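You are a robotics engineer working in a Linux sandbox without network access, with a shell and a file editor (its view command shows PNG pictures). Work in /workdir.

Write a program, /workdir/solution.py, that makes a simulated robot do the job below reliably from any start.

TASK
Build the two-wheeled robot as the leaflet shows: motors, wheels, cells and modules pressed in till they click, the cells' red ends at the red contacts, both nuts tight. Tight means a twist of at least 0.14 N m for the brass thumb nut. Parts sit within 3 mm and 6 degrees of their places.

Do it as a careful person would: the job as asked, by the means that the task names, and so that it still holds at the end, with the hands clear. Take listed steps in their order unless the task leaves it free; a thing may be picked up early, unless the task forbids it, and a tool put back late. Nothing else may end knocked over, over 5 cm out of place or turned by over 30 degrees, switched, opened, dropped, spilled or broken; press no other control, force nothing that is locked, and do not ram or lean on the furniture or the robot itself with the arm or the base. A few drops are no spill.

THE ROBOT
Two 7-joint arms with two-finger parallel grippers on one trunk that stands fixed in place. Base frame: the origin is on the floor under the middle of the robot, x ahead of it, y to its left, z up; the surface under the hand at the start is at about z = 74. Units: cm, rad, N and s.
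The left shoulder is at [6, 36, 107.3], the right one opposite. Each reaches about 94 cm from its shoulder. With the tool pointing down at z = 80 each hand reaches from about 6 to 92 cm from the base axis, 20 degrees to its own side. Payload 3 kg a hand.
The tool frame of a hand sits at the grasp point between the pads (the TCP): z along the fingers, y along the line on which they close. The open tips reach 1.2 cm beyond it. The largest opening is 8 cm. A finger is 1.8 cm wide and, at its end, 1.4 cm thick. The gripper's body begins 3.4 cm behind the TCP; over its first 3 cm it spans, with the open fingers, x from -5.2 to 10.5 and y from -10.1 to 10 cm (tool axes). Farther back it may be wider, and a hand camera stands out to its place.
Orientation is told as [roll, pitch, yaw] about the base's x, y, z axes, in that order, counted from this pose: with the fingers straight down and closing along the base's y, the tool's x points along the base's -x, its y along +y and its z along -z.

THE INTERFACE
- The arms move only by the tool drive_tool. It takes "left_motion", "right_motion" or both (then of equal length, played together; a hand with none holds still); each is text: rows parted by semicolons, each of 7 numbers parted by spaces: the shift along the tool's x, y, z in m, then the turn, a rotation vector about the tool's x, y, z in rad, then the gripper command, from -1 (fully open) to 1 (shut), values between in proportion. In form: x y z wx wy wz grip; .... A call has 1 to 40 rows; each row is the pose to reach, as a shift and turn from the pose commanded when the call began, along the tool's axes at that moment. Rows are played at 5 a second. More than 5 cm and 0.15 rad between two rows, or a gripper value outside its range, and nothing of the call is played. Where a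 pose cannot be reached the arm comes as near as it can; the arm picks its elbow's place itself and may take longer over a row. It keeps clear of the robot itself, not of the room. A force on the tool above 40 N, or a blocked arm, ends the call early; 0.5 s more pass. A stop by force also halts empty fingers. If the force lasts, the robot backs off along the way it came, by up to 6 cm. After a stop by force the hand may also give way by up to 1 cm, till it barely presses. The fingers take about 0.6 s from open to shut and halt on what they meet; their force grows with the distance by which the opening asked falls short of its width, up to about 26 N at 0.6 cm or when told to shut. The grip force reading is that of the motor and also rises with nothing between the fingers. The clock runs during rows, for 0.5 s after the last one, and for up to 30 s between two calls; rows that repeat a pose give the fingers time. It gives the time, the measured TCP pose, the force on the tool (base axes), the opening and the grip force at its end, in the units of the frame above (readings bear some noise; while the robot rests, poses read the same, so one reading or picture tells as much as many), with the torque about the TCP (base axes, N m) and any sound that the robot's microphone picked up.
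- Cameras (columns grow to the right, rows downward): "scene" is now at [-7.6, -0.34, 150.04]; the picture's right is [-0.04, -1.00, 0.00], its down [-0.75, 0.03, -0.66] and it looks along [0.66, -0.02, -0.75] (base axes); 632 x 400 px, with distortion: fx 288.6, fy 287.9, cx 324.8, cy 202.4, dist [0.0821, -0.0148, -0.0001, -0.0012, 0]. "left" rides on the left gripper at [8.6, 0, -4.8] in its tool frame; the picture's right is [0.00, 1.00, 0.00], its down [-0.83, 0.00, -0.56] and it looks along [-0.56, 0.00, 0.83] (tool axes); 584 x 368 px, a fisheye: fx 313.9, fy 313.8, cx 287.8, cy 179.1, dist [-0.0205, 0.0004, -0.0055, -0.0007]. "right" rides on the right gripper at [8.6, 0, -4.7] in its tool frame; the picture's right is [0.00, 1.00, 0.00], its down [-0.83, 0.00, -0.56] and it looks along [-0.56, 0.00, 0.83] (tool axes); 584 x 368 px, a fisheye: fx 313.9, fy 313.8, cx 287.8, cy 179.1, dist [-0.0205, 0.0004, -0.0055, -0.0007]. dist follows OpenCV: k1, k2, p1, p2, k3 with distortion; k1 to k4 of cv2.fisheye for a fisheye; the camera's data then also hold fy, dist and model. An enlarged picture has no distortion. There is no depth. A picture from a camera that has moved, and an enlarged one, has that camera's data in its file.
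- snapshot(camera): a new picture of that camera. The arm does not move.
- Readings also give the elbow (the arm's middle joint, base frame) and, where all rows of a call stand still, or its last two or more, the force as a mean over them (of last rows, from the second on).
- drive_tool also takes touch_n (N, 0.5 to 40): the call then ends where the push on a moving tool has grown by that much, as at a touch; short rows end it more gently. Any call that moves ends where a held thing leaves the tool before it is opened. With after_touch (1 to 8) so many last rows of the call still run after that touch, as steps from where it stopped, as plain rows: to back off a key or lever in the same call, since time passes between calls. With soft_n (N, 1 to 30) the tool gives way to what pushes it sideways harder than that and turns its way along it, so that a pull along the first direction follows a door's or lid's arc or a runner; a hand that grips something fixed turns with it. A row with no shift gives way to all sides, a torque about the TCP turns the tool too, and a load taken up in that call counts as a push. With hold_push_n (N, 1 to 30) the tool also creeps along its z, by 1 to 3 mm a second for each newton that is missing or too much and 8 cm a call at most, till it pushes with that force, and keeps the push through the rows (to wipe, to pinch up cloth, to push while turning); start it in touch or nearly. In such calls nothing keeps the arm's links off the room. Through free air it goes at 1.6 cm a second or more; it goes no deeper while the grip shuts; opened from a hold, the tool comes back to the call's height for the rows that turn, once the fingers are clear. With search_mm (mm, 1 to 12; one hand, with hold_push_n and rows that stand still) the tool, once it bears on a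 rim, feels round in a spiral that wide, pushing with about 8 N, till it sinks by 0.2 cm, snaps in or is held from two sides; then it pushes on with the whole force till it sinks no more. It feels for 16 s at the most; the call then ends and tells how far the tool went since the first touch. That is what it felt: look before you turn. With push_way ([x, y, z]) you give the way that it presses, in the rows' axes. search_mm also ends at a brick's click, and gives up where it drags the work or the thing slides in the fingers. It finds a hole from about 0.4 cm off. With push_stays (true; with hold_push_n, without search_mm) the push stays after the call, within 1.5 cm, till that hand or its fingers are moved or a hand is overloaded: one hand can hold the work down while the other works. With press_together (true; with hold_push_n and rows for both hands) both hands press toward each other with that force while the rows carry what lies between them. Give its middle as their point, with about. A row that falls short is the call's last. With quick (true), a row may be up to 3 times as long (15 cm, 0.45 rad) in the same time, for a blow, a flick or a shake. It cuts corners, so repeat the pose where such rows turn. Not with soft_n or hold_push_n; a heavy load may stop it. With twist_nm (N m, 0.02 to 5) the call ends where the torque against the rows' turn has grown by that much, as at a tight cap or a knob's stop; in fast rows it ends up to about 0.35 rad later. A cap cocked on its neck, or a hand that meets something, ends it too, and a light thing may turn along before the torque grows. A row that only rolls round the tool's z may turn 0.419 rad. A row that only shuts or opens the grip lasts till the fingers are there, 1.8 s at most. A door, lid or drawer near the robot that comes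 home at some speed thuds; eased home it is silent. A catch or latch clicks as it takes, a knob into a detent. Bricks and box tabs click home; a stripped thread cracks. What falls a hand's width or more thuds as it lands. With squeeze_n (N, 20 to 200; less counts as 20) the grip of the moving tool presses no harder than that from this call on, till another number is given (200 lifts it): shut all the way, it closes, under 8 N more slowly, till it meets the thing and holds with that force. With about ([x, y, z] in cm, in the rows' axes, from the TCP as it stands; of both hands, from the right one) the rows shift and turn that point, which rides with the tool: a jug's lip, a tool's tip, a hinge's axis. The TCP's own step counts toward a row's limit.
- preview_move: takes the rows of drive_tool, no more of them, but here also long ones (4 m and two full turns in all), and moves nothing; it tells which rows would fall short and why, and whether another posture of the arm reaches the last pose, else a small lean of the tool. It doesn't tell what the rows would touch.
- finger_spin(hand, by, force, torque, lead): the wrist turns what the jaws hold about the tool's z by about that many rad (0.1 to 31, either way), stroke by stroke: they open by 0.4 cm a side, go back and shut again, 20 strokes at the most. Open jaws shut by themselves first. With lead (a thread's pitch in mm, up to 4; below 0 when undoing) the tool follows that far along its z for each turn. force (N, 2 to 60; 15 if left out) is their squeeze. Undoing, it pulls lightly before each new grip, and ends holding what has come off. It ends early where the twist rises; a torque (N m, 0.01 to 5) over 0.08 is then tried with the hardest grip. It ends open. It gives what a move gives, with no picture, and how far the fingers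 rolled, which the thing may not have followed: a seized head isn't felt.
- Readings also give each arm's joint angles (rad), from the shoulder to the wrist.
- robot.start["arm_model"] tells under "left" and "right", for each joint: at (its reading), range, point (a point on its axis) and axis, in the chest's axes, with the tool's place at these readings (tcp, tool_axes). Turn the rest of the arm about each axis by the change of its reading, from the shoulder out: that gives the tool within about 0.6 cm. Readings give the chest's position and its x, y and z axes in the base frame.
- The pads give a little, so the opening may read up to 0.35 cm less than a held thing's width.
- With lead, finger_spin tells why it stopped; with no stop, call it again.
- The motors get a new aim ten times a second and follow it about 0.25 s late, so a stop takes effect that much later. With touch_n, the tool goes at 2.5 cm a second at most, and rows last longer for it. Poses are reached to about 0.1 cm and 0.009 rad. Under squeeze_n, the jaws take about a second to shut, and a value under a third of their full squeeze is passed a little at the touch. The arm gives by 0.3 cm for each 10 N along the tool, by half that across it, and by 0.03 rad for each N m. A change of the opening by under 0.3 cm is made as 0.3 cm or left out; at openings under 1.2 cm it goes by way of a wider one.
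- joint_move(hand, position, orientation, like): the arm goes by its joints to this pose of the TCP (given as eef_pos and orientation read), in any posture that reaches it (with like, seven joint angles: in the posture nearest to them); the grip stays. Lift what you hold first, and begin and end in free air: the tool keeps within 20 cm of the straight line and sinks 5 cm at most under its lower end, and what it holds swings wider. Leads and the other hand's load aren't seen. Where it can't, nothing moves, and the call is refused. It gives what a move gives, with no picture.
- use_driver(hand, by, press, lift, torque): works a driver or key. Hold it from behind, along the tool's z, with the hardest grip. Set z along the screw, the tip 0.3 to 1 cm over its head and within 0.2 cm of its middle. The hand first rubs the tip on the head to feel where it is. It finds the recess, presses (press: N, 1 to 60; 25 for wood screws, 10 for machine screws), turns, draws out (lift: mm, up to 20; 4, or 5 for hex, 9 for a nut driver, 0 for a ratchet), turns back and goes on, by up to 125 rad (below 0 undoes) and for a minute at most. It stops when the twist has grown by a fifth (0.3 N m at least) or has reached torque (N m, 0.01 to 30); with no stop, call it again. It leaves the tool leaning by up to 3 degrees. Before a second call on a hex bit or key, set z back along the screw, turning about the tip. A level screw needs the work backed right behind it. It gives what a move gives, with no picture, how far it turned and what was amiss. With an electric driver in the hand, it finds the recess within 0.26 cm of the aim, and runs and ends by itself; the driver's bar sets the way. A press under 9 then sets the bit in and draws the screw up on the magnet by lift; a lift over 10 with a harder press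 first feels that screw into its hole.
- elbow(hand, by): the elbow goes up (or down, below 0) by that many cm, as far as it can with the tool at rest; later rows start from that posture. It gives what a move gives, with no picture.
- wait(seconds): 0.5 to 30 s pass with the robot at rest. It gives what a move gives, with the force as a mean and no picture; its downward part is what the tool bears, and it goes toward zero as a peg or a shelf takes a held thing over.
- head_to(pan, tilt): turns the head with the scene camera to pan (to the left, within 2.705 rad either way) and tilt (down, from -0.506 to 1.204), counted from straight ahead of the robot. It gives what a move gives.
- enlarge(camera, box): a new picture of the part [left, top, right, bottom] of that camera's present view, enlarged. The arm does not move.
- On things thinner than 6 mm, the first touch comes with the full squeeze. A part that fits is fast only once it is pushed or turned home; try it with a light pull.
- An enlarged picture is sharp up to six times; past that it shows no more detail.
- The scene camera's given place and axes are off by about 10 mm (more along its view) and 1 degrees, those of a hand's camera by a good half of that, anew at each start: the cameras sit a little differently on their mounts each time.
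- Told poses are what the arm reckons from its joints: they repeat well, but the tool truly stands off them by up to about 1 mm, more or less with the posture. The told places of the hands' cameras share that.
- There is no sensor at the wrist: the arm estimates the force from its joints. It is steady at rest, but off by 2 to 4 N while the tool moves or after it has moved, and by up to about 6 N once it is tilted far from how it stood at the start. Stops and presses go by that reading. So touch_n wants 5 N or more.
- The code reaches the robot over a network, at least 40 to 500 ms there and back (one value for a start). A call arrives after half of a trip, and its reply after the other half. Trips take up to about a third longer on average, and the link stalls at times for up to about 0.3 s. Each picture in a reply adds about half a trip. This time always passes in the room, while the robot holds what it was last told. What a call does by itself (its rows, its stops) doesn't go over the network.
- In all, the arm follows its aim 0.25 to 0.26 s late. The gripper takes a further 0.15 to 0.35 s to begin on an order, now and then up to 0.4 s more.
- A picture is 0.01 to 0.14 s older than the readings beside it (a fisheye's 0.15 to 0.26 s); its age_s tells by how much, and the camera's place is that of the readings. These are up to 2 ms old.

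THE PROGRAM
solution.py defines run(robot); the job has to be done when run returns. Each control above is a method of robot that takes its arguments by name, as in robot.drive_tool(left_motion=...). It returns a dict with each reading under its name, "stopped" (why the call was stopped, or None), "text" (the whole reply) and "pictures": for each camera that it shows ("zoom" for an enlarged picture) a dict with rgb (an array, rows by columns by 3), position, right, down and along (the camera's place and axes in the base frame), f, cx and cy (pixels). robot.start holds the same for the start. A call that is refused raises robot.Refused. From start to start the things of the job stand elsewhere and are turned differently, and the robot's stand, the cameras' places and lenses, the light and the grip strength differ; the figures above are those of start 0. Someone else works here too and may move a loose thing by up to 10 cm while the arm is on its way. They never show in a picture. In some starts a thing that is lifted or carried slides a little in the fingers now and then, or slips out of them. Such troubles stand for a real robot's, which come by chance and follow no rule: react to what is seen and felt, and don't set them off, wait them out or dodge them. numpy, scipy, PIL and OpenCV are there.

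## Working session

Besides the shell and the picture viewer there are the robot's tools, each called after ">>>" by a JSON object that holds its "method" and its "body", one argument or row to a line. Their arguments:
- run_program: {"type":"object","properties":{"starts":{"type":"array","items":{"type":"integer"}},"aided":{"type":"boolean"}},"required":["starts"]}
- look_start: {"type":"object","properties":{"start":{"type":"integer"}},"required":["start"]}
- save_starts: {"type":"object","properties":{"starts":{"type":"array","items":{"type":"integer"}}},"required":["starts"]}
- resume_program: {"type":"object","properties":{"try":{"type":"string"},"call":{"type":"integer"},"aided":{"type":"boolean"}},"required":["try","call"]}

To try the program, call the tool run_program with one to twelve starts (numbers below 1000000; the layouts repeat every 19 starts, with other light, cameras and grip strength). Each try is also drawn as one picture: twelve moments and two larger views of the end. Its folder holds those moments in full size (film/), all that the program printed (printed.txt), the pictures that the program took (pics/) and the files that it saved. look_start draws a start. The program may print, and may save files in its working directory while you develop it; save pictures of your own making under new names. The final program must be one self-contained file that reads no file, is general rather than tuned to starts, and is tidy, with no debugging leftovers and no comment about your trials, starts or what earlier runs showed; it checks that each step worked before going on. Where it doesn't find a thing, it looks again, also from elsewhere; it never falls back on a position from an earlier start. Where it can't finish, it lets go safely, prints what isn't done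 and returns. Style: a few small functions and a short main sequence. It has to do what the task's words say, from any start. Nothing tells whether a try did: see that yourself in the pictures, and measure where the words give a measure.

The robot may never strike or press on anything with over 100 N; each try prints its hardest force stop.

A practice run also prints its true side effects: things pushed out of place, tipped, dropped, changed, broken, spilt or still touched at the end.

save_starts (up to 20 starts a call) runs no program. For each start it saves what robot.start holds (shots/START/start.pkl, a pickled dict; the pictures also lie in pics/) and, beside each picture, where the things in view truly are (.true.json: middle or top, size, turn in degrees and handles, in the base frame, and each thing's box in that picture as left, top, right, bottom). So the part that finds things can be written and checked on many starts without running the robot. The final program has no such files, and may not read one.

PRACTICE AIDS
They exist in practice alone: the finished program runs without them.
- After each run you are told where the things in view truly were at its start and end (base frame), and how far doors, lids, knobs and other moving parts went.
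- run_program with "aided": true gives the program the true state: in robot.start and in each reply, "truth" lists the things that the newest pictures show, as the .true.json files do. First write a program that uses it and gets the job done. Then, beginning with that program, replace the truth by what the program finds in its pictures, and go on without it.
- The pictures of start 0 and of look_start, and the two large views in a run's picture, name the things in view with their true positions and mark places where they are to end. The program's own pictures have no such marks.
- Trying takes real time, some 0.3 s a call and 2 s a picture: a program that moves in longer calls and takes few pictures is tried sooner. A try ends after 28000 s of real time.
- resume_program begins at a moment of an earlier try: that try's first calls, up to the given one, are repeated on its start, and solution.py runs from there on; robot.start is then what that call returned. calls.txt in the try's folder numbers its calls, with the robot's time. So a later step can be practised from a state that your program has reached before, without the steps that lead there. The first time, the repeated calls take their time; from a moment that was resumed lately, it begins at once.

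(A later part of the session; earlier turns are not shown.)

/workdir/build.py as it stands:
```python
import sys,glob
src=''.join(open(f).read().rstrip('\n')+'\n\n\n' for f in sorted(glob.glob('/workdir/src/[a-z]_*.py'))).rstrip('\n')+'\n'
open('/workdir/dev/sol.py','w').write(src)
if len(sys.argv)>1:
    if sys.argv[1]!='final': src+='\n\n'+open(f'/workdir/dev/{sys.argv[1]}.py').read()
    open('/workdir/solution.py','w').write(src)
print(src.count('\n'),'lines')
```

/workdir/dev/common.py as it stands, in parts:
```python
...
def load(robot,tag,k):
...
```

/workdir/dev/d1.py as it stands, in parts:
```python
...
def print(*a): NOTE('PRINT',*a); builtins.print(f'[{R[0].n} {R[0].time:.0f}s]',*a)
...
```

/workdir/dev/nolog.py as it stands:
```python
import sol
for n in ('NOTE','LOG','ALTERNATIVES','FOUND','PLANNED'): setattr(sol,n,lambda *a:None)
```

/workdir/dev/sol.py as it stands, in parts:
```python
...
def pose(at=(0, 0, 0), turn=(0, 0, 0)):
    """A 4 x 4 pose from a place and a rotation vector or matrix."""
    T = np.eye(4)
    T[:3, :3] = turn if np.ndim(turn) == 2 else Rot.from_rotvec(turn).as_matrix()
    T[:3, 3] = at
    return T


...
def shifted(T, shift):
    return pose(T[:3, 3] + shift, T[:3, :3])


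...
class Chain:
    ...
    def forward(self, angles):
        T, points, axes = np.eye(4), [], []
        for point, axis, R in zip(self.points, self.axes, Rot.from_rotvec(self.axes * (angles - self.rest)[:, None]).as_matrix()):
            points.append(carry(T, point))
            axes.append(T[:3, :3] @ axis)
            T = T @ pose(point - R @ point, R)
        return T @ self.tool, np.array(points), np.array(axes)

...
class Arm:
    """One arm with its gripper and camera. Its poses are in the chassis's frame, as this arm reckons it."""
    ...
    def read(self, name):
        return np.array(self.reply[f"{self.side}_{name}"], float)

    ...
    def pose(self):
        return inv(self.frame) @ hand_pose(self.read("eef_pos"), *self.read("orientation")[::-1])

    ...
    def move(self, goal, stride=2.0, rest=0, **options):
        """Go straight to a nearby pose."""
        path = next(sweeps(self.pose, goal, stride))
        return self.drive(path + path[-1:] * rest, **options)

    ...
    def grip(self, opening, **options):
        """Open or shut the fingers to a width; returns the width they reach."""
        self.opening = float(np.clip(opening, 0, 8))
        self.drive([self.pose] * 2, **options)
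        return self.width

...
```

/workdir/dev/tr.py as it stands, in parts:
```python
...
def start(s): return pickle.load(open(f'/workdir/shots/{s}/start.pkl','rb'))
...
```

```bash
cd /workdir; ls runs; ls runs/016_start1 | head; grep -n "STEP" runs/016_start1/log.txt; awk '/STEP 14/,/STEP 15/' runs/016_start1/log.txt | cut -c1-330
```

```text
001_start0
003_start0
004_start0
005_start0
006_start0
007_start0
008_start0
009_start0
010_start0
011_start0
012_start0
013_start0
014_start0
015_start1
015_start2
015_start3
015_start6
016_start1
016_start2
016_start7
016_start9
calls.txt
film
film.png
log.txt
looks.pkl
pics
printed.txt
solution.py
st_0.pkl
st_1.pkl
32:[48 104s] STEP 0 yellow motor at call 48
48:[77 146s] STEP 1 blue motor at call 77
64:[105 193s] STEP 2 wheel at call 105
78:[126 224s] STEP 3 wheel at call 126
95:[155 270s] STEP 4 cell at call 155
108:[184 312s] STEP 5 cell at call 184
126:[226 379s] STEP 6 spacer at call 226
137:[246 410s] STEP 7 spacer at call 246
148:[269 442s] STEP 8 deck at call 269
162:[295 480s] STEP 9 nut at call 295
186:[347 805s] STEP 10 nut at call 347
202:[380 998s] STEP 11 screen at call 380
221:[420 1062s] STEP 12 driver at call 420
236:[441 1099s] STEP 13 buzzer at call 441
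259:[480 1156s] STEP 14 sensor at call 480
328:[555 1300s] STEP 15 controller at call 555
[480 1156s] STEP 14 sensor at call 480
[480 1156s] plan sensor [-2.69 16.02 -2.33] left cost 14.0 relay w 4.5 gap 0.6 leans 0 0
[483 1168s]   sight sensor [-0.04 -0.04 -0.01  0.14 -0.09 -0.02] 0.72
[490 1182s]      fit sensor [-0.05 -0.11  0.   -0.02 -0.17  0.13] 0.71
[490 1182s]      fit sensor [-0.05 -0.12  0.01 -0.14 -0.5   0.02] 0.73
[492 1185s]       {'touch_n': 6} pos [40.43, 0.46, 75.6] F [0.1, -1.1, 1.3] w 4.39 | touch5 | 
[494 1188s] plan sensor [-21.     1.    -2.32] left cost 10.9 relay w 4.5 gap 0.6 leans 30 60
[497 1196s]   sight sensor [-0.04 -0.1  -0.05 -0.   -0.02 -0.55] 0.72
[506 1219s]       {} pos [40.65, 1.46, 80.01] F [-3.1, 3.7, -3.3] w 4.39 | stopped in row 10 (left hand): the force on the tool passed its limit at 79 N (the readings are from after the stop); the commanded pose is now the measured one | stops so far: 1, the hardest at 79 N
[506 1219s] PRINT sensor: the left arm was held up
[507 1224s]       {} pos [40.39, 1.04, 77.67] F [-1.3, 0.2, 0.6] w 4.39 |  | stops so far: 1, the hardest at 79 N
[508 1224s]      fit sensor [-0.05  0.    0.02 -0.08  0.08  0.05] 0.56
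[508 1224s]      fit sensor [-0.04  0.01  0.08 -3.03  0.42  0.15] 0.57
[509 1226s]       {} pos [40.27, 1.28, 76.67] F [0.0, 0.1, 1.7] w 4.39 |  | stops so far: 1, the hardest at 79 N
[510 1228s]       {'touch_n': 6} pos [40.42, 1.3, 76.06] F [-0.6, -0.6, 3.1] w 4.39 |  | stops so far: 1, the hardest at 79 N
[511 1229s]       {} pos [40.43, 1.29, 75.92] F [-0.5, -0.9, 1.7] w 4.99 |  | stops so far: 1, the hardest at 79 N
[512 1230s]       {} pos [40.34, 1.27, 78.91] F [-2.6, -0.2, -2.8] w 4.99 |  | stops so far: 1, the hardest at 79 N
[513 1235s]       {} pos [34.65, -0.03, 99.06] F [1.1, 1.2, 1.4] w 7.99 |  | stops so far: 1, the hardest at 79 N
[514 1235s]    cand sensor [-20.95   0.81  -2.33] up -0.00 seen 0.77 q 3.97 whole 1.00
[514 1235s] plan sensor [-20.95   0.81  -2.33] right cost 12.4 relay w 4.5 gap 0.6 leans 30 60
[515 1240s]       {} pos [55.95, 50.06, 99.98] F [-0.7, 0.1, 0.0] w 7.99 |  | stops so far: 1, the hardest at 79 N
[516 1246s]       {} pos [40.52, 1.28, 81.42] F [-1.7, 0.6, 0.5] w 5.68 |  | stops so far: 1, the hardest at 79 N
[517 1246s]   sight sensor [ 0.04  0.05 -0.01  0.   -0.02 -0.09] 0.72
[518 1248s]       {} pos [40.63, 1.33, 78.39] F [-0.6, -1.3, 0.1] w 5.68 |  | stops so far: 1, the hardest at 79 N
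[519 1249s]       {'touch_n': 10} pos [40.48, 1.29, 75.91] F [-2.0, -0.1, 1.0] w 5.68 |  | stops so far: 1, the hardest at 79 N
[520 1250s]       {} pos [40.65, 1.4, 75.93] F [-1.7, -0.3, -1.1] w 5.68 |  | stops so far: 1, the hardest at 79 N
[521 1251s]       {} pos [40.53, 1.28, 75.95] F [-0.4, 1.4, 0.0] w 5.68 |  | stops so far: 1, the hardest at 79 N
[522 1253s]       {} pos [40.52, 1.31, 75.95] F [-0.7, 1.2, 1.1] w 4.4 |  | stops so far: 1, the hardest at 79 N
[523 1254s]       {} pos [40.63, 1.23, 78.4] F [-3.2, 0.3, -1.3] w 4.4 |  | stops so far: 1, the hardest at 79 N
[524 1259s]       {} pos [40.44, 1.32, 83.81] F [-0.5, -0.5, -0.1] w 4.4 |  | stops so far: 1, the hardest at 79 N
[525 1262s]       {} pos [40.5, 1.2, 78.26] F [-1.4, 1.0, 0.2] w 4.4 |  | stops so far: 1, the hardest at 79 N
[526 1262s]      fit sensor [ 0.12  0.11 -0.02  0.09 -0.   -0.03] 0.52
[526 1262s]      fit sensor [ 0.12  0.12 -0.08  1.37  0.16 -0.08] 0.57
[527 1263s]       {} pos [40.43, 1.21, 77.67] F [-0.3, 1.3, -1.2] w 4.4 |  | stops so far: 1, the hardest at 79 N
[528 1264s]       {'touch_n': 6} pos [40.41, 1.12, 76.89] F [0.1, -0.4, 3.5] w 4.4 |  | stops so far: 1, the hardest at 79 N
[529 1266s]       {} pos [40.39, 1.1, 76.78] F [-0.5, -0.1, 1.0] w 5.0 |  | stops so far: 1, the hardest at 79 N
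[530 1267s]       {} pos [40.42, 1.12, 79.77] F [-0.8, -0.9, -1.9] w 5.0 |  | stops so far: 1, the hardest at 79 N
[530 1267s] plan sensor [-21.     1.    -1.58] right cost 0.5 direct w 4.5 gap 0.6 leans 0 0
[531 1270s]       {} pos [40.43, 0.43, 82.9] F [-0.8, 2.4, 0.6] w 5.7 |  | stops so far: 1, the hardest at 79 N
[532 1270s]   sight sensor [-0.03 -0.1  -0.04  0.18  0.    1.35] 0.6
[533 1272s]       {} pos [40.47, 0.36, 79.76] F [-2.0, 0.4, 2.0] w 5.7 |  | stops so far: 1, the hardest at 79 N
[534 1273s]       {'touch_n': 10} pos [40.39, 0.35, 77.3] F [-0.4, 0.6, 1.9] w 5.7 |  | stops so far: 1, the hardest at 79 N
[535 1274s]       {} pos [40.41, 0.34, 77.31] F [-0.1, 0.9, 0.2] w 5.7 |  | stops so far: 1, the hardest at 79 N
[536 1275s]       {} pos [40.38, 0.35, 77.29] F [-0.7, 0.3, 0.3] w 5.7 |  | stops so far: 1, the hardest at 79 N
[537 1276s]       {} pos [40.54, 0.34, 77.3] F [-3.2, -0.6, -1.3] w 5.7 |  | stops so far: 1, the hardest at 79 N
[538 1276s]       {} pos [40.38, 0.36, 77.27] F [0.1, 1.2, -0.6] w 5.7 |  | stops so far: 1, the hardest at 79 N
[539 1278s]       {} pos [40.39, 0.36, 77.28] F [0.0, 1.3, -0.7] w 4.42 |  | stops so far: 1, the hardest at 79 N
[540 1280s]       {} pos [40.41, 0.36, 79.74] F [-1.4, 0.3, -0.6] w 4.42 |  | stops so far: 1, the hardest at 79 N
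[541 1284s]       {} pos [54.72, -0.95, 86.0] F [0.0, 2.0, 2.0] w 4.42 |  | stops so far: 1, the hardest at 79 N
[542 1285s]       {} pos [54.82, -0.85, 84.59] F [-0.4, -0.6, 1.5] w 4.42 |  | stops so far: 1, the hardest at 79 N
[543 1286s]       {} pos [54.77, -0.93, 84.53] F [-2.2, 0.5, 0.2] w 4.42 |  | stops so far: 1, the hardest at 79 N
[544 1287s]       {} pos [54.76, -0.92, 84.52] F [-2.2, 0.6, 0.1] w 4.42 |  | stops so far: 1, the hardest at 79 N
[545 1288s]       {} pos [54.75, -0.84, 84.52] F [-1.2, 1.4, -0.7] w 4.42 |  | stops so far: 1, the hardest at 79 N
[546 1288s]      fit sensor [ 0.06  0.1  -0.01 -0.02  0.01  0.  ] 0.39
[546 1288s]      fit sensor [ 0.05  0.1  -0.03 -0.13  1.25 -0.15] 0.4
[546 1288s]      fit deck [-0.09  0.02  0.04  0.07 -0.01 -0.69] 0.51
[547 1290s]       {} pos [54.64, -0.94, 84.64] F [-0.8, 1.4, -1.9] w 4.42 |  | stops so far: 1, the hardest at 79 N
[548 1290s]       {} pos [54.58, -0.92, 84.55] F [1.1, 1.3, 0.7] w 4.42 |  | stops so far: 1, the hardest at 79 N
[549 1291s]       {} pos [54.58, -0.94, 84.52] F [0.0, 1.1, 0.3] w 4.42 |  | stops so far: 1, the hardest at 79 N
[550 1292s]       {} pos [54.57, -0.91, 84.68] F [0.2, 1.4, 0.6] w 4.42 |  | stops so far: 1, the hardest at 79 N
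[551 1294s]       {'touch_n': 8} pos [54.6, -0.94, 83.55] F [-1.0, 0.8, 1.6] w 4.42 | touch9 | stops so far: 1, the hardest at 79 N
[551 1294s] short 0.11289456974421519
[552 1297s]       {'touch_n': 22} pos [54.57, -0.93, 83.38] F [-3.5, 0.5, 1.9] w 4.42 | touch10 | heard: snap / stops so far: 1, the hardest at 79 N
[553 1299s]       {} pos [54.58, -0.93, 83.38] F [-2.1, 0.4, 0.9] w 5.02 |  | stops so far: 1, the hardest at 79 N
[554 1300s]       {} pos [54.64, -0.97, 86.4] F [-1.3, 0.2, -1.2] w 5.02 |  | stops so far: 1, the hardest at 79 N
[555 1300s]      fit sensor [-0.1   0.07 -0.06  0.07 -0.02 -0.25] 0.55
[555 1300s]      fit sensor [-0.09  0.07 -0.06  0.   -0.22 -0.6 ] 0.55
[555 1300s]      fit deck [-0.1   0.02 -0.05  0.03  0.03 -0.59] 0.56
[555 1300s] check sensor [ 0.   -0.   -0.02  0.04 -0.05  0.35] 0.55 clicks 1
[555 1300s] STEP 15 controller at call 555
```

```bash
cd /workdir; sed -n 495,512p runs/016_start1/calls.txt | cut -c1-400; cat dev/tr.py; cat mont.py
```

```text
495 1193.3 s drive_tool
496 1195.5 s drive_tool
497 1195.6 s enlarge
498 1197.2 s drive_tool
499 1199.0 s drive_tool
500 1199.8 s drive_tool
501 1201.7 s drive_tool
502 1203.4 s drive_tool
503 1207.7 s drive_tool
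504 1211.9 s drive_tool
505 1216.1 s drive_tool
506 1218.7 s drive_tool
507 1224.4 s drive_tool
508 1224.5 s enlarge
509 1226.4 s drive_tool
510 1227.8 s drive_tool
511 1229.1 s drive_tool
512 1230.5 s drive_tool
from sol import *
import nolog
import pickle,json,sys,time
sys.path.insert(0,'/workdir')
from mont import mont
np.set_printoptions(precision=3,suppress=True,linewidth=200)
def start(s): return pickle.load(open(f'/workdir/shots/{s}/start.pkl','rb'))
def things(s): return json.load(open(f'/workdir/shots/{s}/pics/000_scene.true.json'))['things']
def centre(s):
    w=[t['centre'] for t in things(s) if t['name']=='drive wheel']
    return np.array([w[0][0]-5,(w[0][1]+w[1][1])/2,77.03])
src=open('/workdir/dev/x1.py').read(); exec(src[src.index('def truth_pose'):src.index('def keep')])
class Fake:
    def __init__(s,st): s.start=st
def bench_of(s):
    b=Bench(Fake(start(s))); C=centre(s)
    for a in b.arms: a.frame=pose(C)
    b.parts=[Part(*truth_pose(t,C)) for t in things(s)]
    return b
def bench_of(s):
    b=Bench(Fake(start(s))); C=centre(s)
    for a in b.arms: a.frame=pose(C)
    b.parts=[Part(*truth_pose(t,C)) for t in things(s)]; b.leaflet=pickle.load(open('/workdir/dev/leaflets.pkl','rb'))[s]
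    return b
import sys, cv2, numpy as np
def mont(files,out,cols=2,scale=1.0):
    ims=[cv2.imread(f) if isinstance(f,str) else f for f in files]
    ims=[cv2.resize(i,None,fx=scale,fy=scale,interpolation=cv2.INTER_CUBIC if scale>1 else cv2.INTER_AREA) for i in ims]
    h=max(i.shape[0] for i in ims); w=max(i.shape[1] for i in ims)
    rows=(len(ims)+cols-1)//cols
    M=np.zeros((rows*h,cols*w,3),np.uint8)
    for k,i in enumerate(ims):
        M[k//cols*h:k//cols*h+i.shape[0],k%cols*w:k%cols*w+i.shape[1]]=i
    cv2.imwrite(out,M)
if __name__=='__main__':
    mont(sys.argv[4:],sys.argv[1],int(sys.argv[2]),float(sys.argv[3]))
```

```bash
cd /workdir; cat > dev/p1.py <<'EOF'
import pickle
def run(robot):
    np.set_printoptions(precision=3,suppress=True,linewidth=200)
    S=pickle.load(open('/workdir/runs/016_start1/st_14.pkl','rb'))
    robot.start=dict(robot.start); robot.start['arm_model']=S['model']; robot.start['pictures']={s:a['lens'] for s,a in zip(('left','right'),S['arms'])}
    a=Arm(robot,'left'); a.opening=0
    print(a.pose, a.read('joint angles'), a.read('elbow')); print(a.chain.forward(a.read('joint angles'))[1])
    robot.head_to(pan=0,tilt=1.1); robot.snapshot(camera='scene')
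    a.move(shifted(a.pose,(0,0,-2.5)),0.2,touch_n=8)
    print(a.pose, a.read('joint angles'), a.read('elbow'),a.reply['text']); print(a.chain.forward(a.read('joint angles'))[1])
    robot.snapshot(camera='scene'); robot.snapshot(camera='right')
EOF
python build.py p1
```

```text
1439 lines
```

>>> {"method": "resume_program", "body": {
  "try": "016_start1",
  "call": 506
}}

```text
start 1: the program ran to its end; ended at 1222 s after 5 calls; force stops 1, the hardest at 79 N; side effects: rv sensor is still touched; picture: runs/017_start1/film.png
truly, at the start (base frame, cm): tall spacer middle [42.9, 23.2, 75.4], turned 43.0 degrees; tall spacer middle [76.2, 0.3, 75.4], turned -68.0 degrees; carrier deck middle [70.5, -26.8, 75.7], turned -84.0 degrees; yellow drive motor middle [49.3, 12.1, 75.1], turned 50.0 degrees; drive wheel middle [66.5, 14.0, 77.0], turned 90.0 degrees; blue drive motor middle [40.3, -7.0, 75.1], turned 69.0 degrees; drive wheel middle [66.5, -16.0, 77.0], turned 90.0 degrees; long battery cell middle [39.9, 11.9, 74.9], turned 2.0 degrees; long battery cell middle [57.3, 23.5, 75.2], turned -90.0 degrees; brass thumb nut middle [73.5, 8.8, 74.8], turned -177.0 degrees; brass thumb nut middle [61.6, 26.1, 74.8], turned -156.0 degrees; buzzer module middle [77.9, -4.5, 74.9], turned -45.0 degrees; main controller module middle [60.3, -41.3, 74.6], turned 28.0 degrees; motor driver module middle [51.5, -32.4, 75.0], turned -118.0 degrees; screen module middle [47.4, -8.7, 74.6], turned 104.0 degrees; distance sensor middle [58.7, 15.0, 74.8], turned -29.0 degrees
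truly, at the end (base frame, cm): tall spacer middle [56.5, -0.9, 78.5], turned -19.0 degrees; tall spacer middle [62.3, -1.0, 78.5], turned -9.0 degrees; carrier deck middle [59.3, -1.0, 80.4], turned -91.0 degrees; yellow drive motor middle [59.6, 2.4, 78.2], turned -90.0 degrees; drive wheel middle [57.5, 4.6, 78.2], turned 176.0 degrees; blue drive motor middle [59.6, -4.4, 78.2], turned -90.0 degrees; drive wheel middle [57.5, -6.5, 78.2], turned 179.0 degrees; long battery cell middle [64.7, -1.0, 78.0], turned -90.0 degrees; long battery cell middle [67.8, -1.0, 78.0], turned -90.0 degrees; brass thumb nut middle [62.4, -1.0, 80.9], turned 173.0 degrees; brass thumb nut middle [56.6, -1.0, 80.9], turned -166.0 degrees; buzzer module middle [56.0, -4.1, 81.0], turned -91.0 degrees; main controller module middle [60.3, -41.3, 74.6], turned 28.0 degrees; motor driver module middle [63.8, 2.0, 81.1], turned -90.0 degrees; screen module middle [63.7, -3.8, 80.8], turned -91.0 degrees; distance sensor middle [41.1, -0.2, 79.0], turned -70.0 degrees
[[-0.983 -0.186 -0.006 40.62 ]
 [-0.098  0.542 -0.835  1.45 ]
 [ 0.158 -0.819 -0.551 80.01 ]
 [ 0.     0.     0.     1.   ]] [-0.75   1.398  1.281  2.505  0.96  -0.314 -0.826] [ 34.4   51.81 110.39]
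[[  5.999  35.992 107.309]
 [  5.999  35.992 107.309]
 [ 28.768  57.222 112.734]
 [ 34.46   51.714 110.414]
 [ 36.051  14.608  97.662]
 [ 36.051  14.608  97.662]
 [ 40.646   9.776  85.522]]
[[-0.984 -0.181  0.001 40.56 ]
 [-0.099  0.532 -0.841  1.22 ]
 [ 0.151 -0.827 -0.542 80.03 ]
 [ 0.     0.     0.     1.   ]] [-0.757  1.429  1.283  2.508  0.935 -0.332 -0.829] [ 34.43  51.99 109.4 ] time: 1221.6
left_eef_pos: [40.56, 1.22, 80.03]
left_orientation: [-0.991, 0.152, 0.1]
left_wrist_force: [-0.5, -0.2, 0.0]
left_ft_torque: [-0.11, -0.04, -0.07]
left_grip_width: 4.39
left_gripper_force: 28.8
left_joint angles: [-0.757, 1.429, 1.283, 2.508, 0.935, -0.332, -0.829]
left_elbow: [34.43, 51.99, 109.4]
right_eef_pos: [56.21, -49.93, 100.07]
right_orientation: [-0.003, -0.002, 0.002]
right_wrist_force: [-2.2, 0.6, 0.4]
right_ft_torque: [-0.17, -0.23, 0.0]
right_grip_width: 2.28
right_gripper_force: 0.0
right_joint angles: [0.595, 0.007, -0.864, 2.257, 0.002, 0.878, -0.272]
right_elbow: [14.1, -38.11, 138.91]
left joints allow a turn about the tool's z of: [5.061, -3.316]
chest position: [0.0, -0.04, 107.31]
chest axes: [[1.0, 0.0, 0.0], [0.0, 1.0, 0.0002], [0.0, -0.0002, 1.0]]
head pan, tilt: [-0.002, 1.1]
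stops so far: 1, the hardest at 79 N
stopped in row 3 (left hand): the force on the tool changed by as much as was asked; the commanded pose now lies on the row's line, as far along as the tool got
[[  5.999  35.992 107.309]
 [  5.999  35.992 107.309]
 [ 28.73   57.486 111.767]
 [ 34.41   51.963 109.451]
 [ 35.87   14.581  97.518]
 [ 35.87   14.581  97.518]
 [ 40.567   9.625  85.467]]
```

```bash
cd /workdir; ls runs/017_start1 runs/017_start1/pics | tail -20; python mont.py v/a.png 2 1.0 $(ls runs/017_start1/pics/*scene*.png | tail -2) $(ls runs/017_start1/pics/*right*.png | tail -1)
```

```text
runs/017_start1:
calls.txt
film
film.png
pics
printed.txt
solution.py

runs/017_start1/pics:
566_scene.json
566_scene.png
568_scene.json
568_scene.png
569_right.json
569_right.png
```

View /workdir/v/a.png

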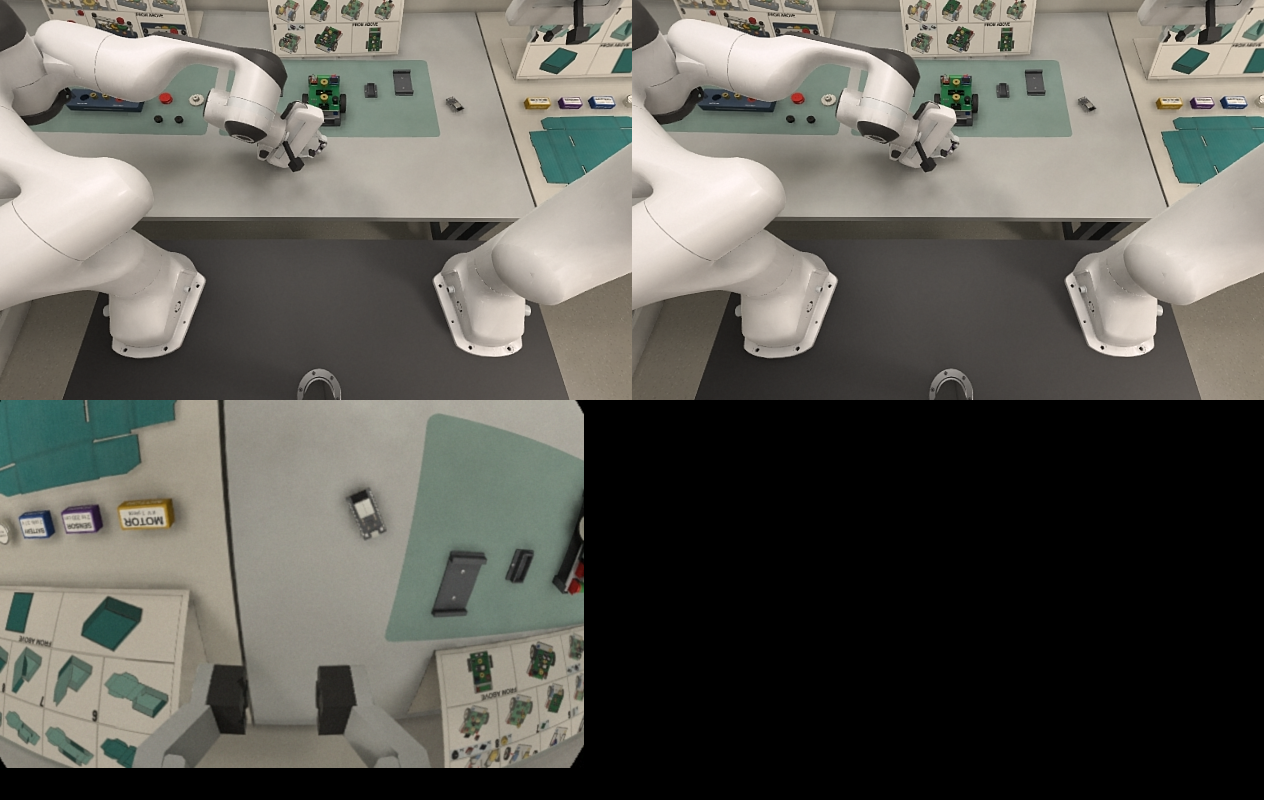

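```bash
cd /workdir; for s in 1 2 7 9; do echo "== $s"; grep -n "PRINT\|check \|twist\|nut height" runs/016_start$s/log.txt | cut -c1-170 | head -42; done
```

```text
== 1
47:[77 146s] check yellow motor [ 0.05  0.    0.04 -0.12  0.18 -0.15] 0.63 clicks 1
63:[105 193s] check blue motor [ 0.04  0.   -0.04 -0.01  0.23  0.01] 0.67 clicks 1
77:[126 224s] check wheel [-0.    0.1  -0.08  0.22  0.04 -0.03] 0.7 clicks 1
94:[155 270s] check wheel [ 0.02 -0.01  0.04  0.02  0.13 -0.05] 0.76 clicks 1
107:[184 312s] check cell [ 0.02  0.   -0.02 -0.01  0.07  0.04] 0.59 clicks 1
125:[226 379s] check cell [ 0.    0.   -0.01 -0.    0.05  0.1 ] 0.61 clicks 1
136:[246 410s] check spacer [ 0.07 -0.13 -0.15 -1.1  -0.88 -0.08] 0.62 clicks 0
147:[269 442s] check spacer [-0.06  0.01 -0.01 -0.02  0.02  0.05] 0.5 clicks 0
161:[295 480s] check deck [ 0.05  0.02 -0.   -0.    0.07 -0.02] 0.52 clicks 0
169:[312 508s] nut height 0.6191483325569891
172:[316 664s]      finger_spin {'hand': 'left', 'by': 14, 'force': 15, 'torque': 0.18, 'lead': 0.7} pos [56.56, -0.93, 82.5] F [0.7, -0.1, -0.6] w 3.34 | the twist at th
173:[319 669s] twist 0.08 0.01913419710054362
174:[320 695s]      finger_spin {'hand': 'left', 'by': 14, 'force': 15, 'torque': 0.18, 'lead': 0.7} pos [56.59, -0.94, 82.54] F [0.3, -0.2, 1.1] w 3.4 | the twist at the
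175:[323 699s] twist 0.039999999999999994 -0.009752425070635382
177:[330 739s] twist 0.12 -0.10530905290300935
179:[338 780s] twist -0.010000000000000002 -0.2008656807353833
180:[339 796s]      finger_spin {'hand': 'left', 'by': 6, 'force': 15, 'torque': 0.18, 'lead': 0.7} pos [56.56, -0.95, 82.6] F [-0.7, 1.3, 0.5] w 3.3 | the twist at the w
181:[344 802s] twist 0.16999999999999998 -0.21585807637463983
185:[347 805s] check nut [ 0.02 -0.06  0.01 -0.06  0.18  0.63] 0.52 clicks 0
193:[365 831s] nut height 0.6000621507365018
196:[373 990s]      finger_spin {'hand': 'left', 'by': 14, 'force': 15, 'torque': 0.18, 'lead': 0.7} pos [62.37, -1.0, 82.52] F [-0.9, 0.3, -0.5] w 3.34 | the twist at th
197:[377 995s] twist 0.21999999999999997 -0.007177619136315677
201:[380 998s] check nut [-0.01  0.   -0.02 -0.04  0.18  0.8 ] 0.52 clicks 0
220:[420 1062s] check screen [-0.01  0.02  0.04 -0.02 -0.09  0.3 ] 0.65 clicks 1
235:[441 1099s] check driver [-0.01 -0.02  0.03 -0.02 -0.05  0.55] 0.65 clicks 1
258:[480 1156s] check buzzer [-0.   -0.03 -0.03 -0.04 -0.02  0.62] 0.61 clicks 1
268:[506 1219s] PRINT sensor: the left arm was held up
327:[555 1300s] check sensor [ 0.   -0.   -0.02  0.04 -0.05  0.35] 0.55 clicks 1
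353:[573 1331s] check controller [ 0.01 -0.01  0.01 -0.    0.03  0.3 ] 0.48 clicks 1
== 2
40:[73 149s] check yellow motor [ 0.04  0.   -0.04 -0.08  0.16 -0.04] 0.63 clicks 1
53:[97 186s] check blue motor [ 0.02 -0.01 -0.03  0.09  0.15 -0.01] 0.6 clicks 1
67:[120 220s] check wheel [-0.01  0.09 -0.07  0.17  0.02 -0.01] 0.67 clicks 1
87:[146 261s] check wheel [-0.01 -0.08 -0.02 -0.09  0.15  0.14] 0.69 clicks 1
92:[154 279s] PRINT cell: the left arm was held up
99:[171 312s] PRINT cell: the left arm finds no way
115:[210 382s] check cell [ 0.01  0.   -0.02  0.05  0.06 -0.09] 0.52 clicks 1
131:[246 441s] check cell [ 0.03 -0.01 -0.03 -0.07  0.1  -0.14] 0.57 clicks 1
142:[266 475s] check spacer [ 0.22 -0.46 -0.28 -3.76 -1.9  -0.33] 0.63 clicks 0
143:[266 475s] PRINT spacer: it does not sit in its place
198:[356 671s] PRINT spacer: it does not go in
245:[434 835s] PRINT spacer: it does not go in
258:[466 903s] PRINT spacer: it does not go in
274:[501 970s] PRINT spacer: it does not go in
287:[531 1052s] PRINT spacer: it does not go in
300:[564 1128s] PRINT spacer: it does not go in
313:[589 1184s] PRINT spacer: it does not go in
326:[621 1250s] PRINT spacer: it does not go in
339:[649 1315s] PRINT spacer: it does not go in
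406:[717 1465s] PRINT Stopped: the spacer could not be mounted. Not done: spacer, spacer, deck, nut, nut, screen, driver, buzzer, sensor, controller.
== 7
41:[73 152s] check yellow motor [ 0.02 -0.   -0.02 -0.04  0.17  0.18] 0.66 clicks 1
59:[108 205s] check blue motor [ 0.07 -0.   -0.06  0.04  0.19  0.05] 0.65 clicks 1
73:[133 242s] check wheel [-0.    0.1  -0.07  0.1   0.06 -0.02] 0.7 clicks 1
81:[144 269s] PRINT wheel: the left arm finds no way
99:[173 315s] check wheel [-0.01 -0.01 -0.01 -0.09 -0.07 -0.12] 0.76 clicks 1
112:[205 366s] check cell [ 0.01  0.   -0.02  0.01  0.01 -0.1 ] 0.55 clicks 1
116:[211 377s] PRINT cell: it was not gripped as meant
129:[242 424s] check cell [ 0.01  0.    0.    0.04 -0.   -0.21] 0.59 clicks 1
140:[262 457s] check spacer [ 0.06  0.03 -0.04  0.01 -1.28  0.02] 0.62 clicks 0
153:[285 500s] PRINT spacer: it does not go in
170:[322 558s] check spacer [-0.18  0.21 -0.12  0.96  1.45 -0.31] 0.69 clicks 0
171:[322 558s] PRINT spacer: it does not sit in its place
180:[356 630s] PRINT spacer: no hand finds room to take it
209:[396 717s] PRINT spacer: no hand finds room to take it
266:[452 850s] PRINT spacer: no hand finds room to take it
293:[492 939s] PRINT spacer: no hand finds room to take it
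342:[545 1061s] PRINT spacer: no hand finds room to take it
394:[614 1266s] PRINT spacer: it was not found
459:[686 1468s] PRINT spacer: it was not found
511:[755 1663s] PRINT spacer: it was not found
537:[794 1740s] PRINT Stopped: the spacer could not be mounted. Not done: spacer, deck, nut, nut, screen, driver, buzzer, sensor, controller.
== 9
31:[58 146s] PRINT yellow motor: the left arm was held up
44:[84 196s] check yellow motor [ 0.03  0.   -0.03  0.01  0.18 -0.01] 0.6 clicks 1
62:[121 257s] check blue motor [ 0.02 -0.   -0.03  0.04  0.13 -0.02] 0.63 clicks 1
76:[141 292s] check wheel [-0.01  0.11 -0.09  0.18 -0.02  0.01] 0.66 clicks 1
81:[148 311s] PRINT wheel: the left arm finds no way
90:[163 341s] PRINT wheel: the left arm finds no way
108:[189 387s] check wheel [-0.   -0.08 -0.02 -0.12  0.11 -0.03] 0.7 clicks 1
124:[225 455s] check cell [ 0.01  0.   -0.    0.03  0.06  0.03] 0.55 clicks 1
142:[274 547s] check cell [ 0.    0.    0.01 -0.    0.07  0.03] 0.71 clicks 1
156:[304 597s] check spacer [ 0.25 -0.34 -0.26 -3.52 -2.38 -0.08] 0.62 clicks 0
157:[304 597s] PRINT spacer: it does not sit in its place
208:[398 812s] PRINT spacer: it does not go in
221:[428 873s] PRINT spacer: it does not go in
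234:[458 932s] PRINT spacer: it does not go in
247:[489 1003s] PRINT spacer: it does not go in
260:[519 1068s] PRINT spacer: it does not go in
273:[552 1144s] PRINT spacer: it does not go in
286:[585 1218s] PRINT spacer: it does not go in
299:[619 1296s] PRINT spacer: it does not go in
312:[647 1358s] PRINT spacer: it does not go in
317:[655 1370s] PRINT Stopped: the spacer could not be mounted. Not done: spacer, spacer, deck, nut, nut, screen, driver, buzzer, sensor, controller.
```

```bash
cd /workdir; awk '/STEP 9/,/STEP 11/' runs/016_start1/log.txt | cut -c1-360
```

```text
[295 480s] STEP 9 nut at call 295
[295 480s] plan nut [ 0.13 27.04 -2.24] left cost -0.5 direct w 2.2 gap 0.6 leans 0 0
[298 489s]   sight nut [ 0.09  0.03  0.    0.05  0.05 -0.  ] 0.7
[308 502s]      fit nut [-0.03 -0.05  0.02  0.02  0.05 -0.01] 0.67
[308 502s]      fit nut [-0.06 -0.05  0.03  0.19  0.63 -0.54] 0.66
[308 502s]      fit deck [-0.02  0.05  0.05  0.03  0.04 -0.05] 0.53
[312 508s]       {'touch_n': 6} pos [56.59, -0.94, 83.02] F [0.7, -0.4, 0.2] w 2.04 | touch7 | 
[312 508s] nut height 0.6191483325569891
[313 558s]      finger_spin {'hand': 'left', 'by': 14, 'force': 15, 'torque': 0.18, 'lead': 0.7} pos [56.61, -1.01, 82.8] F [-0.1, 1.1, -0.2] w 3.36 |  | fingers rolled: 13.998 / strokes: 6
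[315 610s]      finger_spin {'hand': 'left', 'by': 14, 'force': 15, 'torque': 0.18, 'lead': 0.7} pos [56.61, -0.93, 82.67] F [-0.2, -0.5, -0.9] w 3.28 |  | fingers rolled: 13.998 / strokes: 6
[316 664s]      finger_spin {'hand': 'left', 'by': 14, 'force': 15, 'torque': 0.18, 'lead': 0.7} pos [56.56, -0.93, 82.5] F [0.7, -0.1, -0.6] w 3.34 | the twist at the wrist rose to the torque asked for | fingers rolled: 9.704 / strokes: 7
[319 669s] twist 0.08 0.01913419710054362
[320 695s]      finger_spin {'hand': 'left', 'by': 14, 'force': 15, 'torque': 0.18, 'lead': 0.7} pos [56.59, -0.94, 82.54] F [0.3, -0.2, 1.1] w 3.4 | the twist at the wrist rose to the torque asked for | fingers rolled: 1.815 / strokes: 4
[323 699s] twist 0.039999999999999994 -0.009752425070635382
[324 732s]      finger_spin {'hand': 'left', 'by': 6, 'force': 15, 'torque': 0.18, 'lead': 0.7} pos [56.6, -0.95, 82.64] F [0.8, -0.1, 0.0] w 3.3 |  | fingers rolled: 6.004 / strokes: 4
[330 739s] twist 0.12 -0.10530905290300935
[331 772s]      finger_spin {'hand': 'left', 'by': 6, 'force': 15, 'torque': 0.18, 'lead': 0.7} pos [56.59, -0.94, 82.57] F [-0.8, -1.4, -0.1] w 3.3 |  | fingers rolled: 6.004 / strokes: 4
[338 780s] twist -0.010000000000000002 -0.2008656807353833
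[339 796s]      finger_spin {'hand': 'left', 'by': 6, 'force': 15, 'torque': 0.18, 'lead': 0.7} pos [56.56, -0.95, 82.6] F [-0.7, 1.3, 0.5] w 3.3 | the twist at the wrist rose to the torque asked for | fingers rolled: 0.942 / strokes: 2
[344 802s] twist 0.16999999999999998 -0.21585807637463983
[347 805s]      fit nut [-0.03  0.02 -0.02  0.   -0.02  0.  ] 0.52
[347 805s]      fit nut [-0.04  0.02 -0.03  0.04 -0.41  0.16] 0.53
[347 805s]      fit deck [-0.05  0.04 -0.01  0.06 -0.2  -0.63] 0.58
[347 805s] check nut [ 0.02 -0.06  0.01 -0.06  0.18  0.63] 0.52 clicks 0
[347 805s] STEP 10 nut at call 347
[347 805s] plan nut [12.11  9.79 -2.25] left cost -0.5 direct w 2.2 gap 0.6 leans 0 0
[350 813s]   sight nut [-0.05  0.02 -0.03 -0.02  0.05  0.01] 0.7
[360 825s]      fit nut [ 0.04 -0.03  0.01  0.01  0.02  0.01] 0.62
[360 825s]      fit nut [ 0.05 -0.03  0.    0.13  0.21  0.21] 0.61
[360 825s]      fit deck [-0.09  0.05  0.04  0.04  0.07 -0.7 ] 0.54
[365 831s]       {'touch_n': 6} pos [62.28, -0.92, 82.97] F [-0.3, -0.2, 1.3] w 2.09 | touch7 | 
[365 831s] nut height 0.6000621507365018
[366 881s]      finger_spin {'hand': 'left', 'by': 14, 'force': 15, 'torque': 0.18, 'lead': 0.7} pos [62.41, -0.99, 82.78] F [0.1, 1.4, 0.2] w 3.38 |  | fingers rolled: 13.998 / strokes: 6
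[371 935s]      finger_spin {'hand': 'left', 'by': 14, 'force': 15, 'torque': 0.18, 'lead': 0.7} pos [62.39, -1.0, 82.59] F [0.3, -1.0, 0.7] w 3.38 |  | fingers rolled: 13.998 / strokes: 6
[373 990s]      finger_spin {'hand': 'left', 'by': 14, 'force': 15, 'torque': 0.18, 'lead': 0.7} pos [62.37, -1.0, 82.52] F [-0.9, 0.3, -0.5] w 3.34 | the twist at the wrist rose to the torque asked for | fingers rolled: 10.158 / strokes: 7
[377 995s] twist 0.21999999999999997 -0.007177619136315677
[380 998s]      fit nut [-0.   -0.02 -0.03  0.   -0.02 -0.01] 0.52
[380 998s]      fit nut [-0.03 -0.01 -0.06  0.11 -0.23 -0.72] 0.56
[380 998s]      fit deck [ 0.01  0.02 -0.02  0.04 -0.2  -0.81] 0.59
[380 998s] check nut [-0.01  0.   -0.02 -0.04  0.18  0.8 ] 0.52 clicks 0
[380 998s] STEP 11 screen at call 380
```

```bash
cd /workdir; cat > dev/p2.py <<'EOF'
import pickle
def run(robot):
    np.set_printoptions(precision=3,suppress=True,linewidth=200)
    S=pickle.load(open('/workdir/runs/016_start1/st_9.pkl','rb'))
    robot.start=dict(robot.start); robot.start['arm_model']=S['model']; robot.start['pictures']={s:a['lens'] for s,a in zip(('left','right'),S['arms'])}
    a=Arm(robot,'left'); a.opening=a.width
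    def nut():
        th=robot.snapshot(camera='left')['truth']; th=th.get('things') if isinstance(th,dict) else th
        n=[t for t in th if 'nut' in t['name'] and t['centre'][2]>79]
        return [{k:v for k,v in t.items() if k not in('name','box','size')} for t in n]
    def show(tag): print(tag,'T',a.read('ft_torque'),'F',a.read('wrist_force'),'w',a.width,'g',a.read('gripper_force'),'o',a.read('orientation'),'q7',a.read('joint angles')[6],a.reply['stopped'],a.reply.get('heard'))
    print(nut()); show('start'); print(a.reply['text'][-400:])
    for k in range(3):
        T=a.pose
        a.grip(0); show('gripped')
        for i in range(4):
            a.move(a.pose@pose(turn=(0,0,0.1)),rest=2); show('turn')
        a.grip(a.width+0.9); show('open'); print(nut())
        a.move(T,rest=2); show('back')
EOF
python build.py p2
```

```text
1447 lines
```

>>> {"method": "resume_program", "body": {
  "try": "016_start1",
  "call": 316,
  "aided": true
}}

```text
start 1: the program ran to its end; ended at 693 s after 25 calls; force stops 0; side effects: none; picture: runs/018_start1/film.png
truly, at the start (base frame, cm): tall spacer middle [42.9, 23.2, 75.4], turned 43.0 degrees; tall spacer middle [76.2, 0.3, 75.4], turned -68.0 degrees; carrier deck middle [70.5, -26.8, 75.7], turned -84.0 degrees; yellow drive motor middle [49.3, 12.1, 75.1], turned 50.0 degrees; drive wheel middle [66.5, 14.0, 77.0], turned 90.0 degrees; blue drive motor middle [40.3, -7.0, 75.1], turned 69.0 degrees; drive wheel middle [66.5, -16.0, 77.0], turned 90.0 degrees; long battery cell middle [39.9, 11.9, 74.9], turned 2.0 degrees; long battery cell middle [57.3, 23.5, 75.2], turned -90.0 degrees; brass thumb nut middle [73.5, 8.8, 74.8], turned -177.0 degrees; brass thumb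 nut middle [61.6, 26.1, 74.8], turned -156.0 degrees; buzzer module middle [77.9, -4.5, 74.9], turned -45.0 degrees; main controller module middle [60.3, -41.3, 74.6], turned 28.0 degrees; motor driver module middle [51.5, -32.4, 75.0], turned -118.0 degrees; screen module middle [47.4, -8.7, 74.6], turned 104.0 degrees; distance sensor middle [58.7, 15.0, 74.8], turned -29.0 degrees
truly, at the end (base frame, cm): carrier deck middle [59.3, -0.9, 80.4], turned -91.0 degrees; drive wheel middle [57.5, 4.6, 78.2], turned 176.0 degrees; blue drive motor middle [59.6, -4.3, 78.2], turned -90.0 degrees; drive wheel middle [57.5, -6.5, 78.2], turned 179.0 degrees; long battery cell middle [64.7, -0.9, 78.0], turned -90.0 degrees; long battery cell middle [67.8, -0.9, 78.0], turned -90.0 degrees; brass thumb nut middle [73.5, 8.8, 74.8], turned -177.0 degrees; brass thumb nut middle [56.6, -0.9, 80.9], turned -165.0 degrees; buzzer module middle [77.9, -4.5, 74.9], turned -45.0 degrees; main controller module middle [60.3, -41.3, 74.6], turned 28.0 degrees; motor driver module middle [51.5, -32.4, 75.0], turned -118.0 degrees; screen module middle [47.4, -8.7, 74.6], turned 104.0 degrees; distance sensor middle [58.7, 15.0, 74.8], turned -29.0 degrees; robot chassis middle [61.0, -0.9, 78.2], turned -90.0 degrees; motor carton middle [60.0, -65.5, 75.0], turned -91.0 degrees; spares box left front ear middle [53.1, -68.6, 74.1], turned to -0.0 degrees (shut 90.0, open 0.0)
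truly, parts that move: spares box left front ear turns from 90 (shut) to 0 (open) degrees: -0 at the start, -0 to -0 on the way, -0 at the end
stopped: the twist at the wrist rose to the torque asked for
gripped T [0.04 0.14 0.02] F [ 0.6  0.1 -0.4] w 2.04 g 28.5 o [-0.01   0.002 -2.43 ] q7 -1.506 None None
turn T [0.12 0.01 0.11] F [-1.8  0.2 -0.5] w 2.06 g 29.0 o [-0.009  0.002 -2.524] q7 -1.59 None None
turn T [0.1  0.06 0.18] F [ 0.9 -0.6  0. ] w 2.06 g 29.0 o [-0.009  0.002 -2.625] q7 -1.679 None None
turn T [ 0.15 -0.03  0.21] F [-1.7  0.1  1.2] w 2.06 g 29.0 o [-0.01  -0.003 -2.728] q7 -1.775 None None
turn T [-0.01  0.11  0.18] F [-0.2  0.1 -0.2] w 2.08 g 29.2 o [-0.011 -0.002 -2.824] q7 -1.859 None None
open T [-0.02  0.09 -0.01] F [ 0.1 -0.3 -0.4] w 2.98 g 0.0 o [-0.011 -0.002 -2.833] q7 -1.868 None None
[{'centre': [56.6, -1.0, 80.9], 'yaw': -165.0, 'tilt': 0, 'foot_top_z': [80.1, 81.7]}]
back T [-0.01  0.03  0.04] F [-0.6  0.3 -0.6] w 2.98 g 0.1 o [-0.009 -0.004 -2.43 ] q7 -1.511 None None
gripped T [0.01 0.09 0.04] F [ 0.6 -0.9 -0.3] w 2.04 g 28.8 o [-0.009 -0.004 -2.43 ] q7 -1.511 None None
turn T [-0.16 -0.14  0.22] F [-0.3  1.1 -0.5] w 2.04 g 28.9 o [-0.005 -0.002 -2.524] q7 -1.593 None None
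turn T [0.09 0.   0.09] F [ 1.5 -1.2 -1.1] w 2.06 g 28.8 o [-0.007  0.002 -2.622] q7 -1.676 None None
turn T [-0.01  0.04  0.16] F [ 0.8 -2.5  0.1] w 2.06 g 28.9 o [-0.009 -0.005 -2.723] q7 -1.772 None None
turn T [-0.03  0.02  0.31] F [-0.7  0.4  0.1] w 2.08 g 29.3 o [-0.009 -0.003 -2.824] q7 -1.861 None None
open T [-0.07  0.05  0.15] F [-0.1  0.7  0.2] w 2.98 g 0.0 o [-0.009 -0.003 -2.826] q7 -1.862 None None
[{'centre': [56.6, -1.0, 80.9], 'yaw': -165.0, 'tilt': 0, 'foot_top_z': [80.1, 81.7]}]
back T [0.11 0.03 0.09] F [-0.5 -1.4 -1.1] w 2.98 g 0.0 o [-0.009 -0.007 -2.433] q7 -1.518 None None
gripped T [ 0.03 -0.04  0.15] F [ 0.8 -2.7 -0.6] w 2.04 g 29.5 o [-0.007 -0.007 -2.433] q7 -1.518 None None
turn T [ 0.08 -0.07  0.08] F [0.4 0.5 0.6] w 2.04 g 28.6 o [-0.005 -0.005 -2.526] q7 -1.6 None None
turn T [-0.1   0.23  0.27] F [ 0.2 -0.4  2.5] w 2.06 g 29.5 o [-0.007 -0.012 -2.632] q7 -1.698 None None
turn T [0.08 0.14 0.18] F [ 0.4 -0.6  2.2] w 2.06 g 28.7 o [-0.009 -0.009 -2.725] q7 -1.778 None None
turn T [0.03 0.2  0.12] F [-1.8 -0.5 -0.1] w 2.08 g 29.2 o [-0.009 -0.007 -2.829] q7 -1.868 None None
open T [ 0.15  0.12 -0.02] F [ 0.4 -1.1 -0.3] w 2.98 g 0.0 o [-0.009 -0.007 -2.829] q7 -1.869 None None
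[{'centre': [56.6, -0.9, 80.9], 'yaw': -165.0, 'tilt': 0, 'foot_top_z': [80.1, 81.7]}]
back T [ 0.11  0.19 -0.04] F [ 1.1 -0.8  0.2] w 2.98 g 0.1 o [-0.007 -0.009 -2.437] q7 -1.522 None None
```

```bash
cd /workdir; cat > dev/p2.py <<'EOF'
import pickle
def run(robot):
    np.set_printoptions(precision=3,suppress=True,linewidth=200)
    S=pickle.load(open('/workdir/runs/016_start1/st_9.pkl','rb'))
    robot.start=dict(robot.start); robot.start['arm_model']=S['model']; robot.start['pictures']={s:a['lens'] for s,a in zip(('left','right'),S['arms'])}
    a=Arm(robot,'left'); a.opening=a.width
    def show(tag):
        print(tag,[robot.wait(seconds=0.5)['left_ft_torque'][2] for _ in range(6)],[robot.wait(seconds=3)['left_ft_torque'][2] for _ in range(2)])
    for k in range(2):
        T=a.pose
        a.grip(0); show('gripped')
        a.move(a.pose@pose(turn=(0,0,0.4)),rest=2); show('turn')
        a.grip(a.width+0.9); show('open')
        a.move(T,rest=2)
    print(robot.wait(seconds=3)['text'])
EOF
python build.py p2
```

```text
1443 lines
```

>>> {"method": "resume_program", "body": {
  "try": "016_start1",
  "call": 316,
  "aided": true
}}

```text
start 1: the program ran to its end; ended at 764 s after 57 calls; force stops 0; side effects: none; picture: runs/019_start1/film.png
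truly, at the start (base frame, cm): tall spacer middle [42.9, 23.2, 75.4], turned 43.0 degrees; tall spacer middle [76.2, 0.3, 75.4], turned -68.0 degrees; carrier deck middle [70.5, -26.8, 75.7], turned -84.0 degrees; yellow drive motor middle [49.3, 12.1, 75.1], turned 50.0 degrees; drive wheel middle [66.5, 14.0, 77.0], turned 90.0 degrees; blue drive motor middle [40.3, -7.0, 75.1], turned 69.0 degrees; drive wheel middle [66.5, -16.0, 77.0], turned 90.0 degrees; long battery cell middle [39.9, 11.9, 74.9], turned 2.0 degrees; long battery cell middle [57.3, 23.5, 75.2], turned -90.0 degrees; brass thumb nut middle [73.5, 8.8, 74.8], turned -177.0 degrees; brass thumb nut middle [61.6, 26.1, 74.8], turned -156.0 degrees; buzzer module middle [77.9, -4.5, 74.9], turned -45.0 degrees; main controller module middle [60.3, -41.3, 74.6], turned 28.0 degrees; motor driver module middle [51.5, -32.4, 75.0], turned -118.0 degrees; screen module middle [47.4, -8.7, 74.6], turned 104.0 degrees; distance sensor middle [58.7, 15.0, 74.8], turned -29.0 degrees
truly, at the end (base frame, cm): carrier deck middle [59.3, -0.9, 80.4], turned -91.0 degrees; drive wheel middle [57.5, 4.6, 78.2], turned 176.0 degrees; blue drive motor middle [59.6, -4.4, 78.2], turned -90.0 degrees; drive wheel middle [57.5, -6.5, 78.2], turned 179.0 degrees; long battery cell middle [64.7, -1.0, 78.0], turned -90.0 degrees; long battery cell middle [67.8, -1.0, 78.0], turned -90.0 degrees; brass thumb nut middle [73.5, 8.8, 74.8], turned -177.0 degrees; brass thumb nut middle [56.6, -1.0, 80.9], turned -165.0 degrees; buzzer module middle [77.9, -4.5, 74.9], turned -45.0 degrees; main controller module middle [60.3, -41.3, 74.6], turned 28.0 degrees; motor driver module middle [51.5, -32.4, 75.0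], turned -118.0 degrees; screen module middle [47.4, -8.7, 74.6], turned 104.0 degrees; distance sensor middle [58.7, 15.0, 74.8], turned -29.0 degrees; robot chassis middle [61.0, -1.0, 78.2], turned -90.0 degrees; motor carton middle [60.0, -65.5, 75.0], turned -91.0 degrees; spares box left front ear middle [53.1, -68.6, 74.1], turned to -0.0 degrees (shut 90.0, open 0.0)
truly, parts that move: spares box left front ear turns from 90 (shut) to 0 (open) degrees: -0 at the start, -0 to -0 on the way, -0 at the end
gripped [0.04, 0.02, 0.0, 0.02, 0.01, 0.02] [0.02, 0.02]
turn [0.17, 0.16, 0.15, 0.17, 0.14, 0.15] [0.1, 0.13]
open [0.08, 0.08, 0.07, 0.08, 0.08, 0.09] [0.09, 0.08]
gripped [0.07, 0.09, 0.1, 0.13, 0.1, 0.1] [0.08, 0.09]
turn [0.08, 0.1, 0.08, 0.09, 0.07, 0.08] [0.07, 0.07]
open [0.04, 0.05, 0.05, 0.03, 0.03, 0.04] [0.04, 0.05]
time: 763.8
left_eef_pos: [56.47, -0.88, 82.49]
left_orientation: [-0.011, -0.004, -2.435]
left_wrist_force: [1.5, 0.3, -0.3]
left_mean force: [1.36, 0.29, -0.34]
left_ft_torque: [-0.02, 0.25, 0.06]
left_grip_width: 2.98
left_gripper_force: 0.0
left_joint angles: [0.166, 0.658, 0.489, 1.895, -0.454, 0.712, -1.515]
left_elbow: [30.1, 28.11, 127.89]
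right_eef_pos: [56.12, -50.07, 99.83]
right_orientation: [0.003, 0.005, 0.004]
right_wrist_force: [-0.4, 0.8, 0.6]
right_mean force: [-0.45, 0.84, 0.66]
right_ft_torque: [-0.23, 0.03, -0.13]
right_grip_width: 5.36
right_gripper_force: 0.1
right_joint angles: [0.009, 0.01, -0.283, 2.255, 0.007, 0.883, -0.281]
right_elbow: [14.29, -38.21, 138.81]
chest position: [0.0, -0.02, 107.31]
chest axes: [[1.0, 0.0, 0.0], [0.0, 1.0, 0.0], [0.0, 0.0, 1.0]]
head pan, tilt: [-0.002, 0.852]
```

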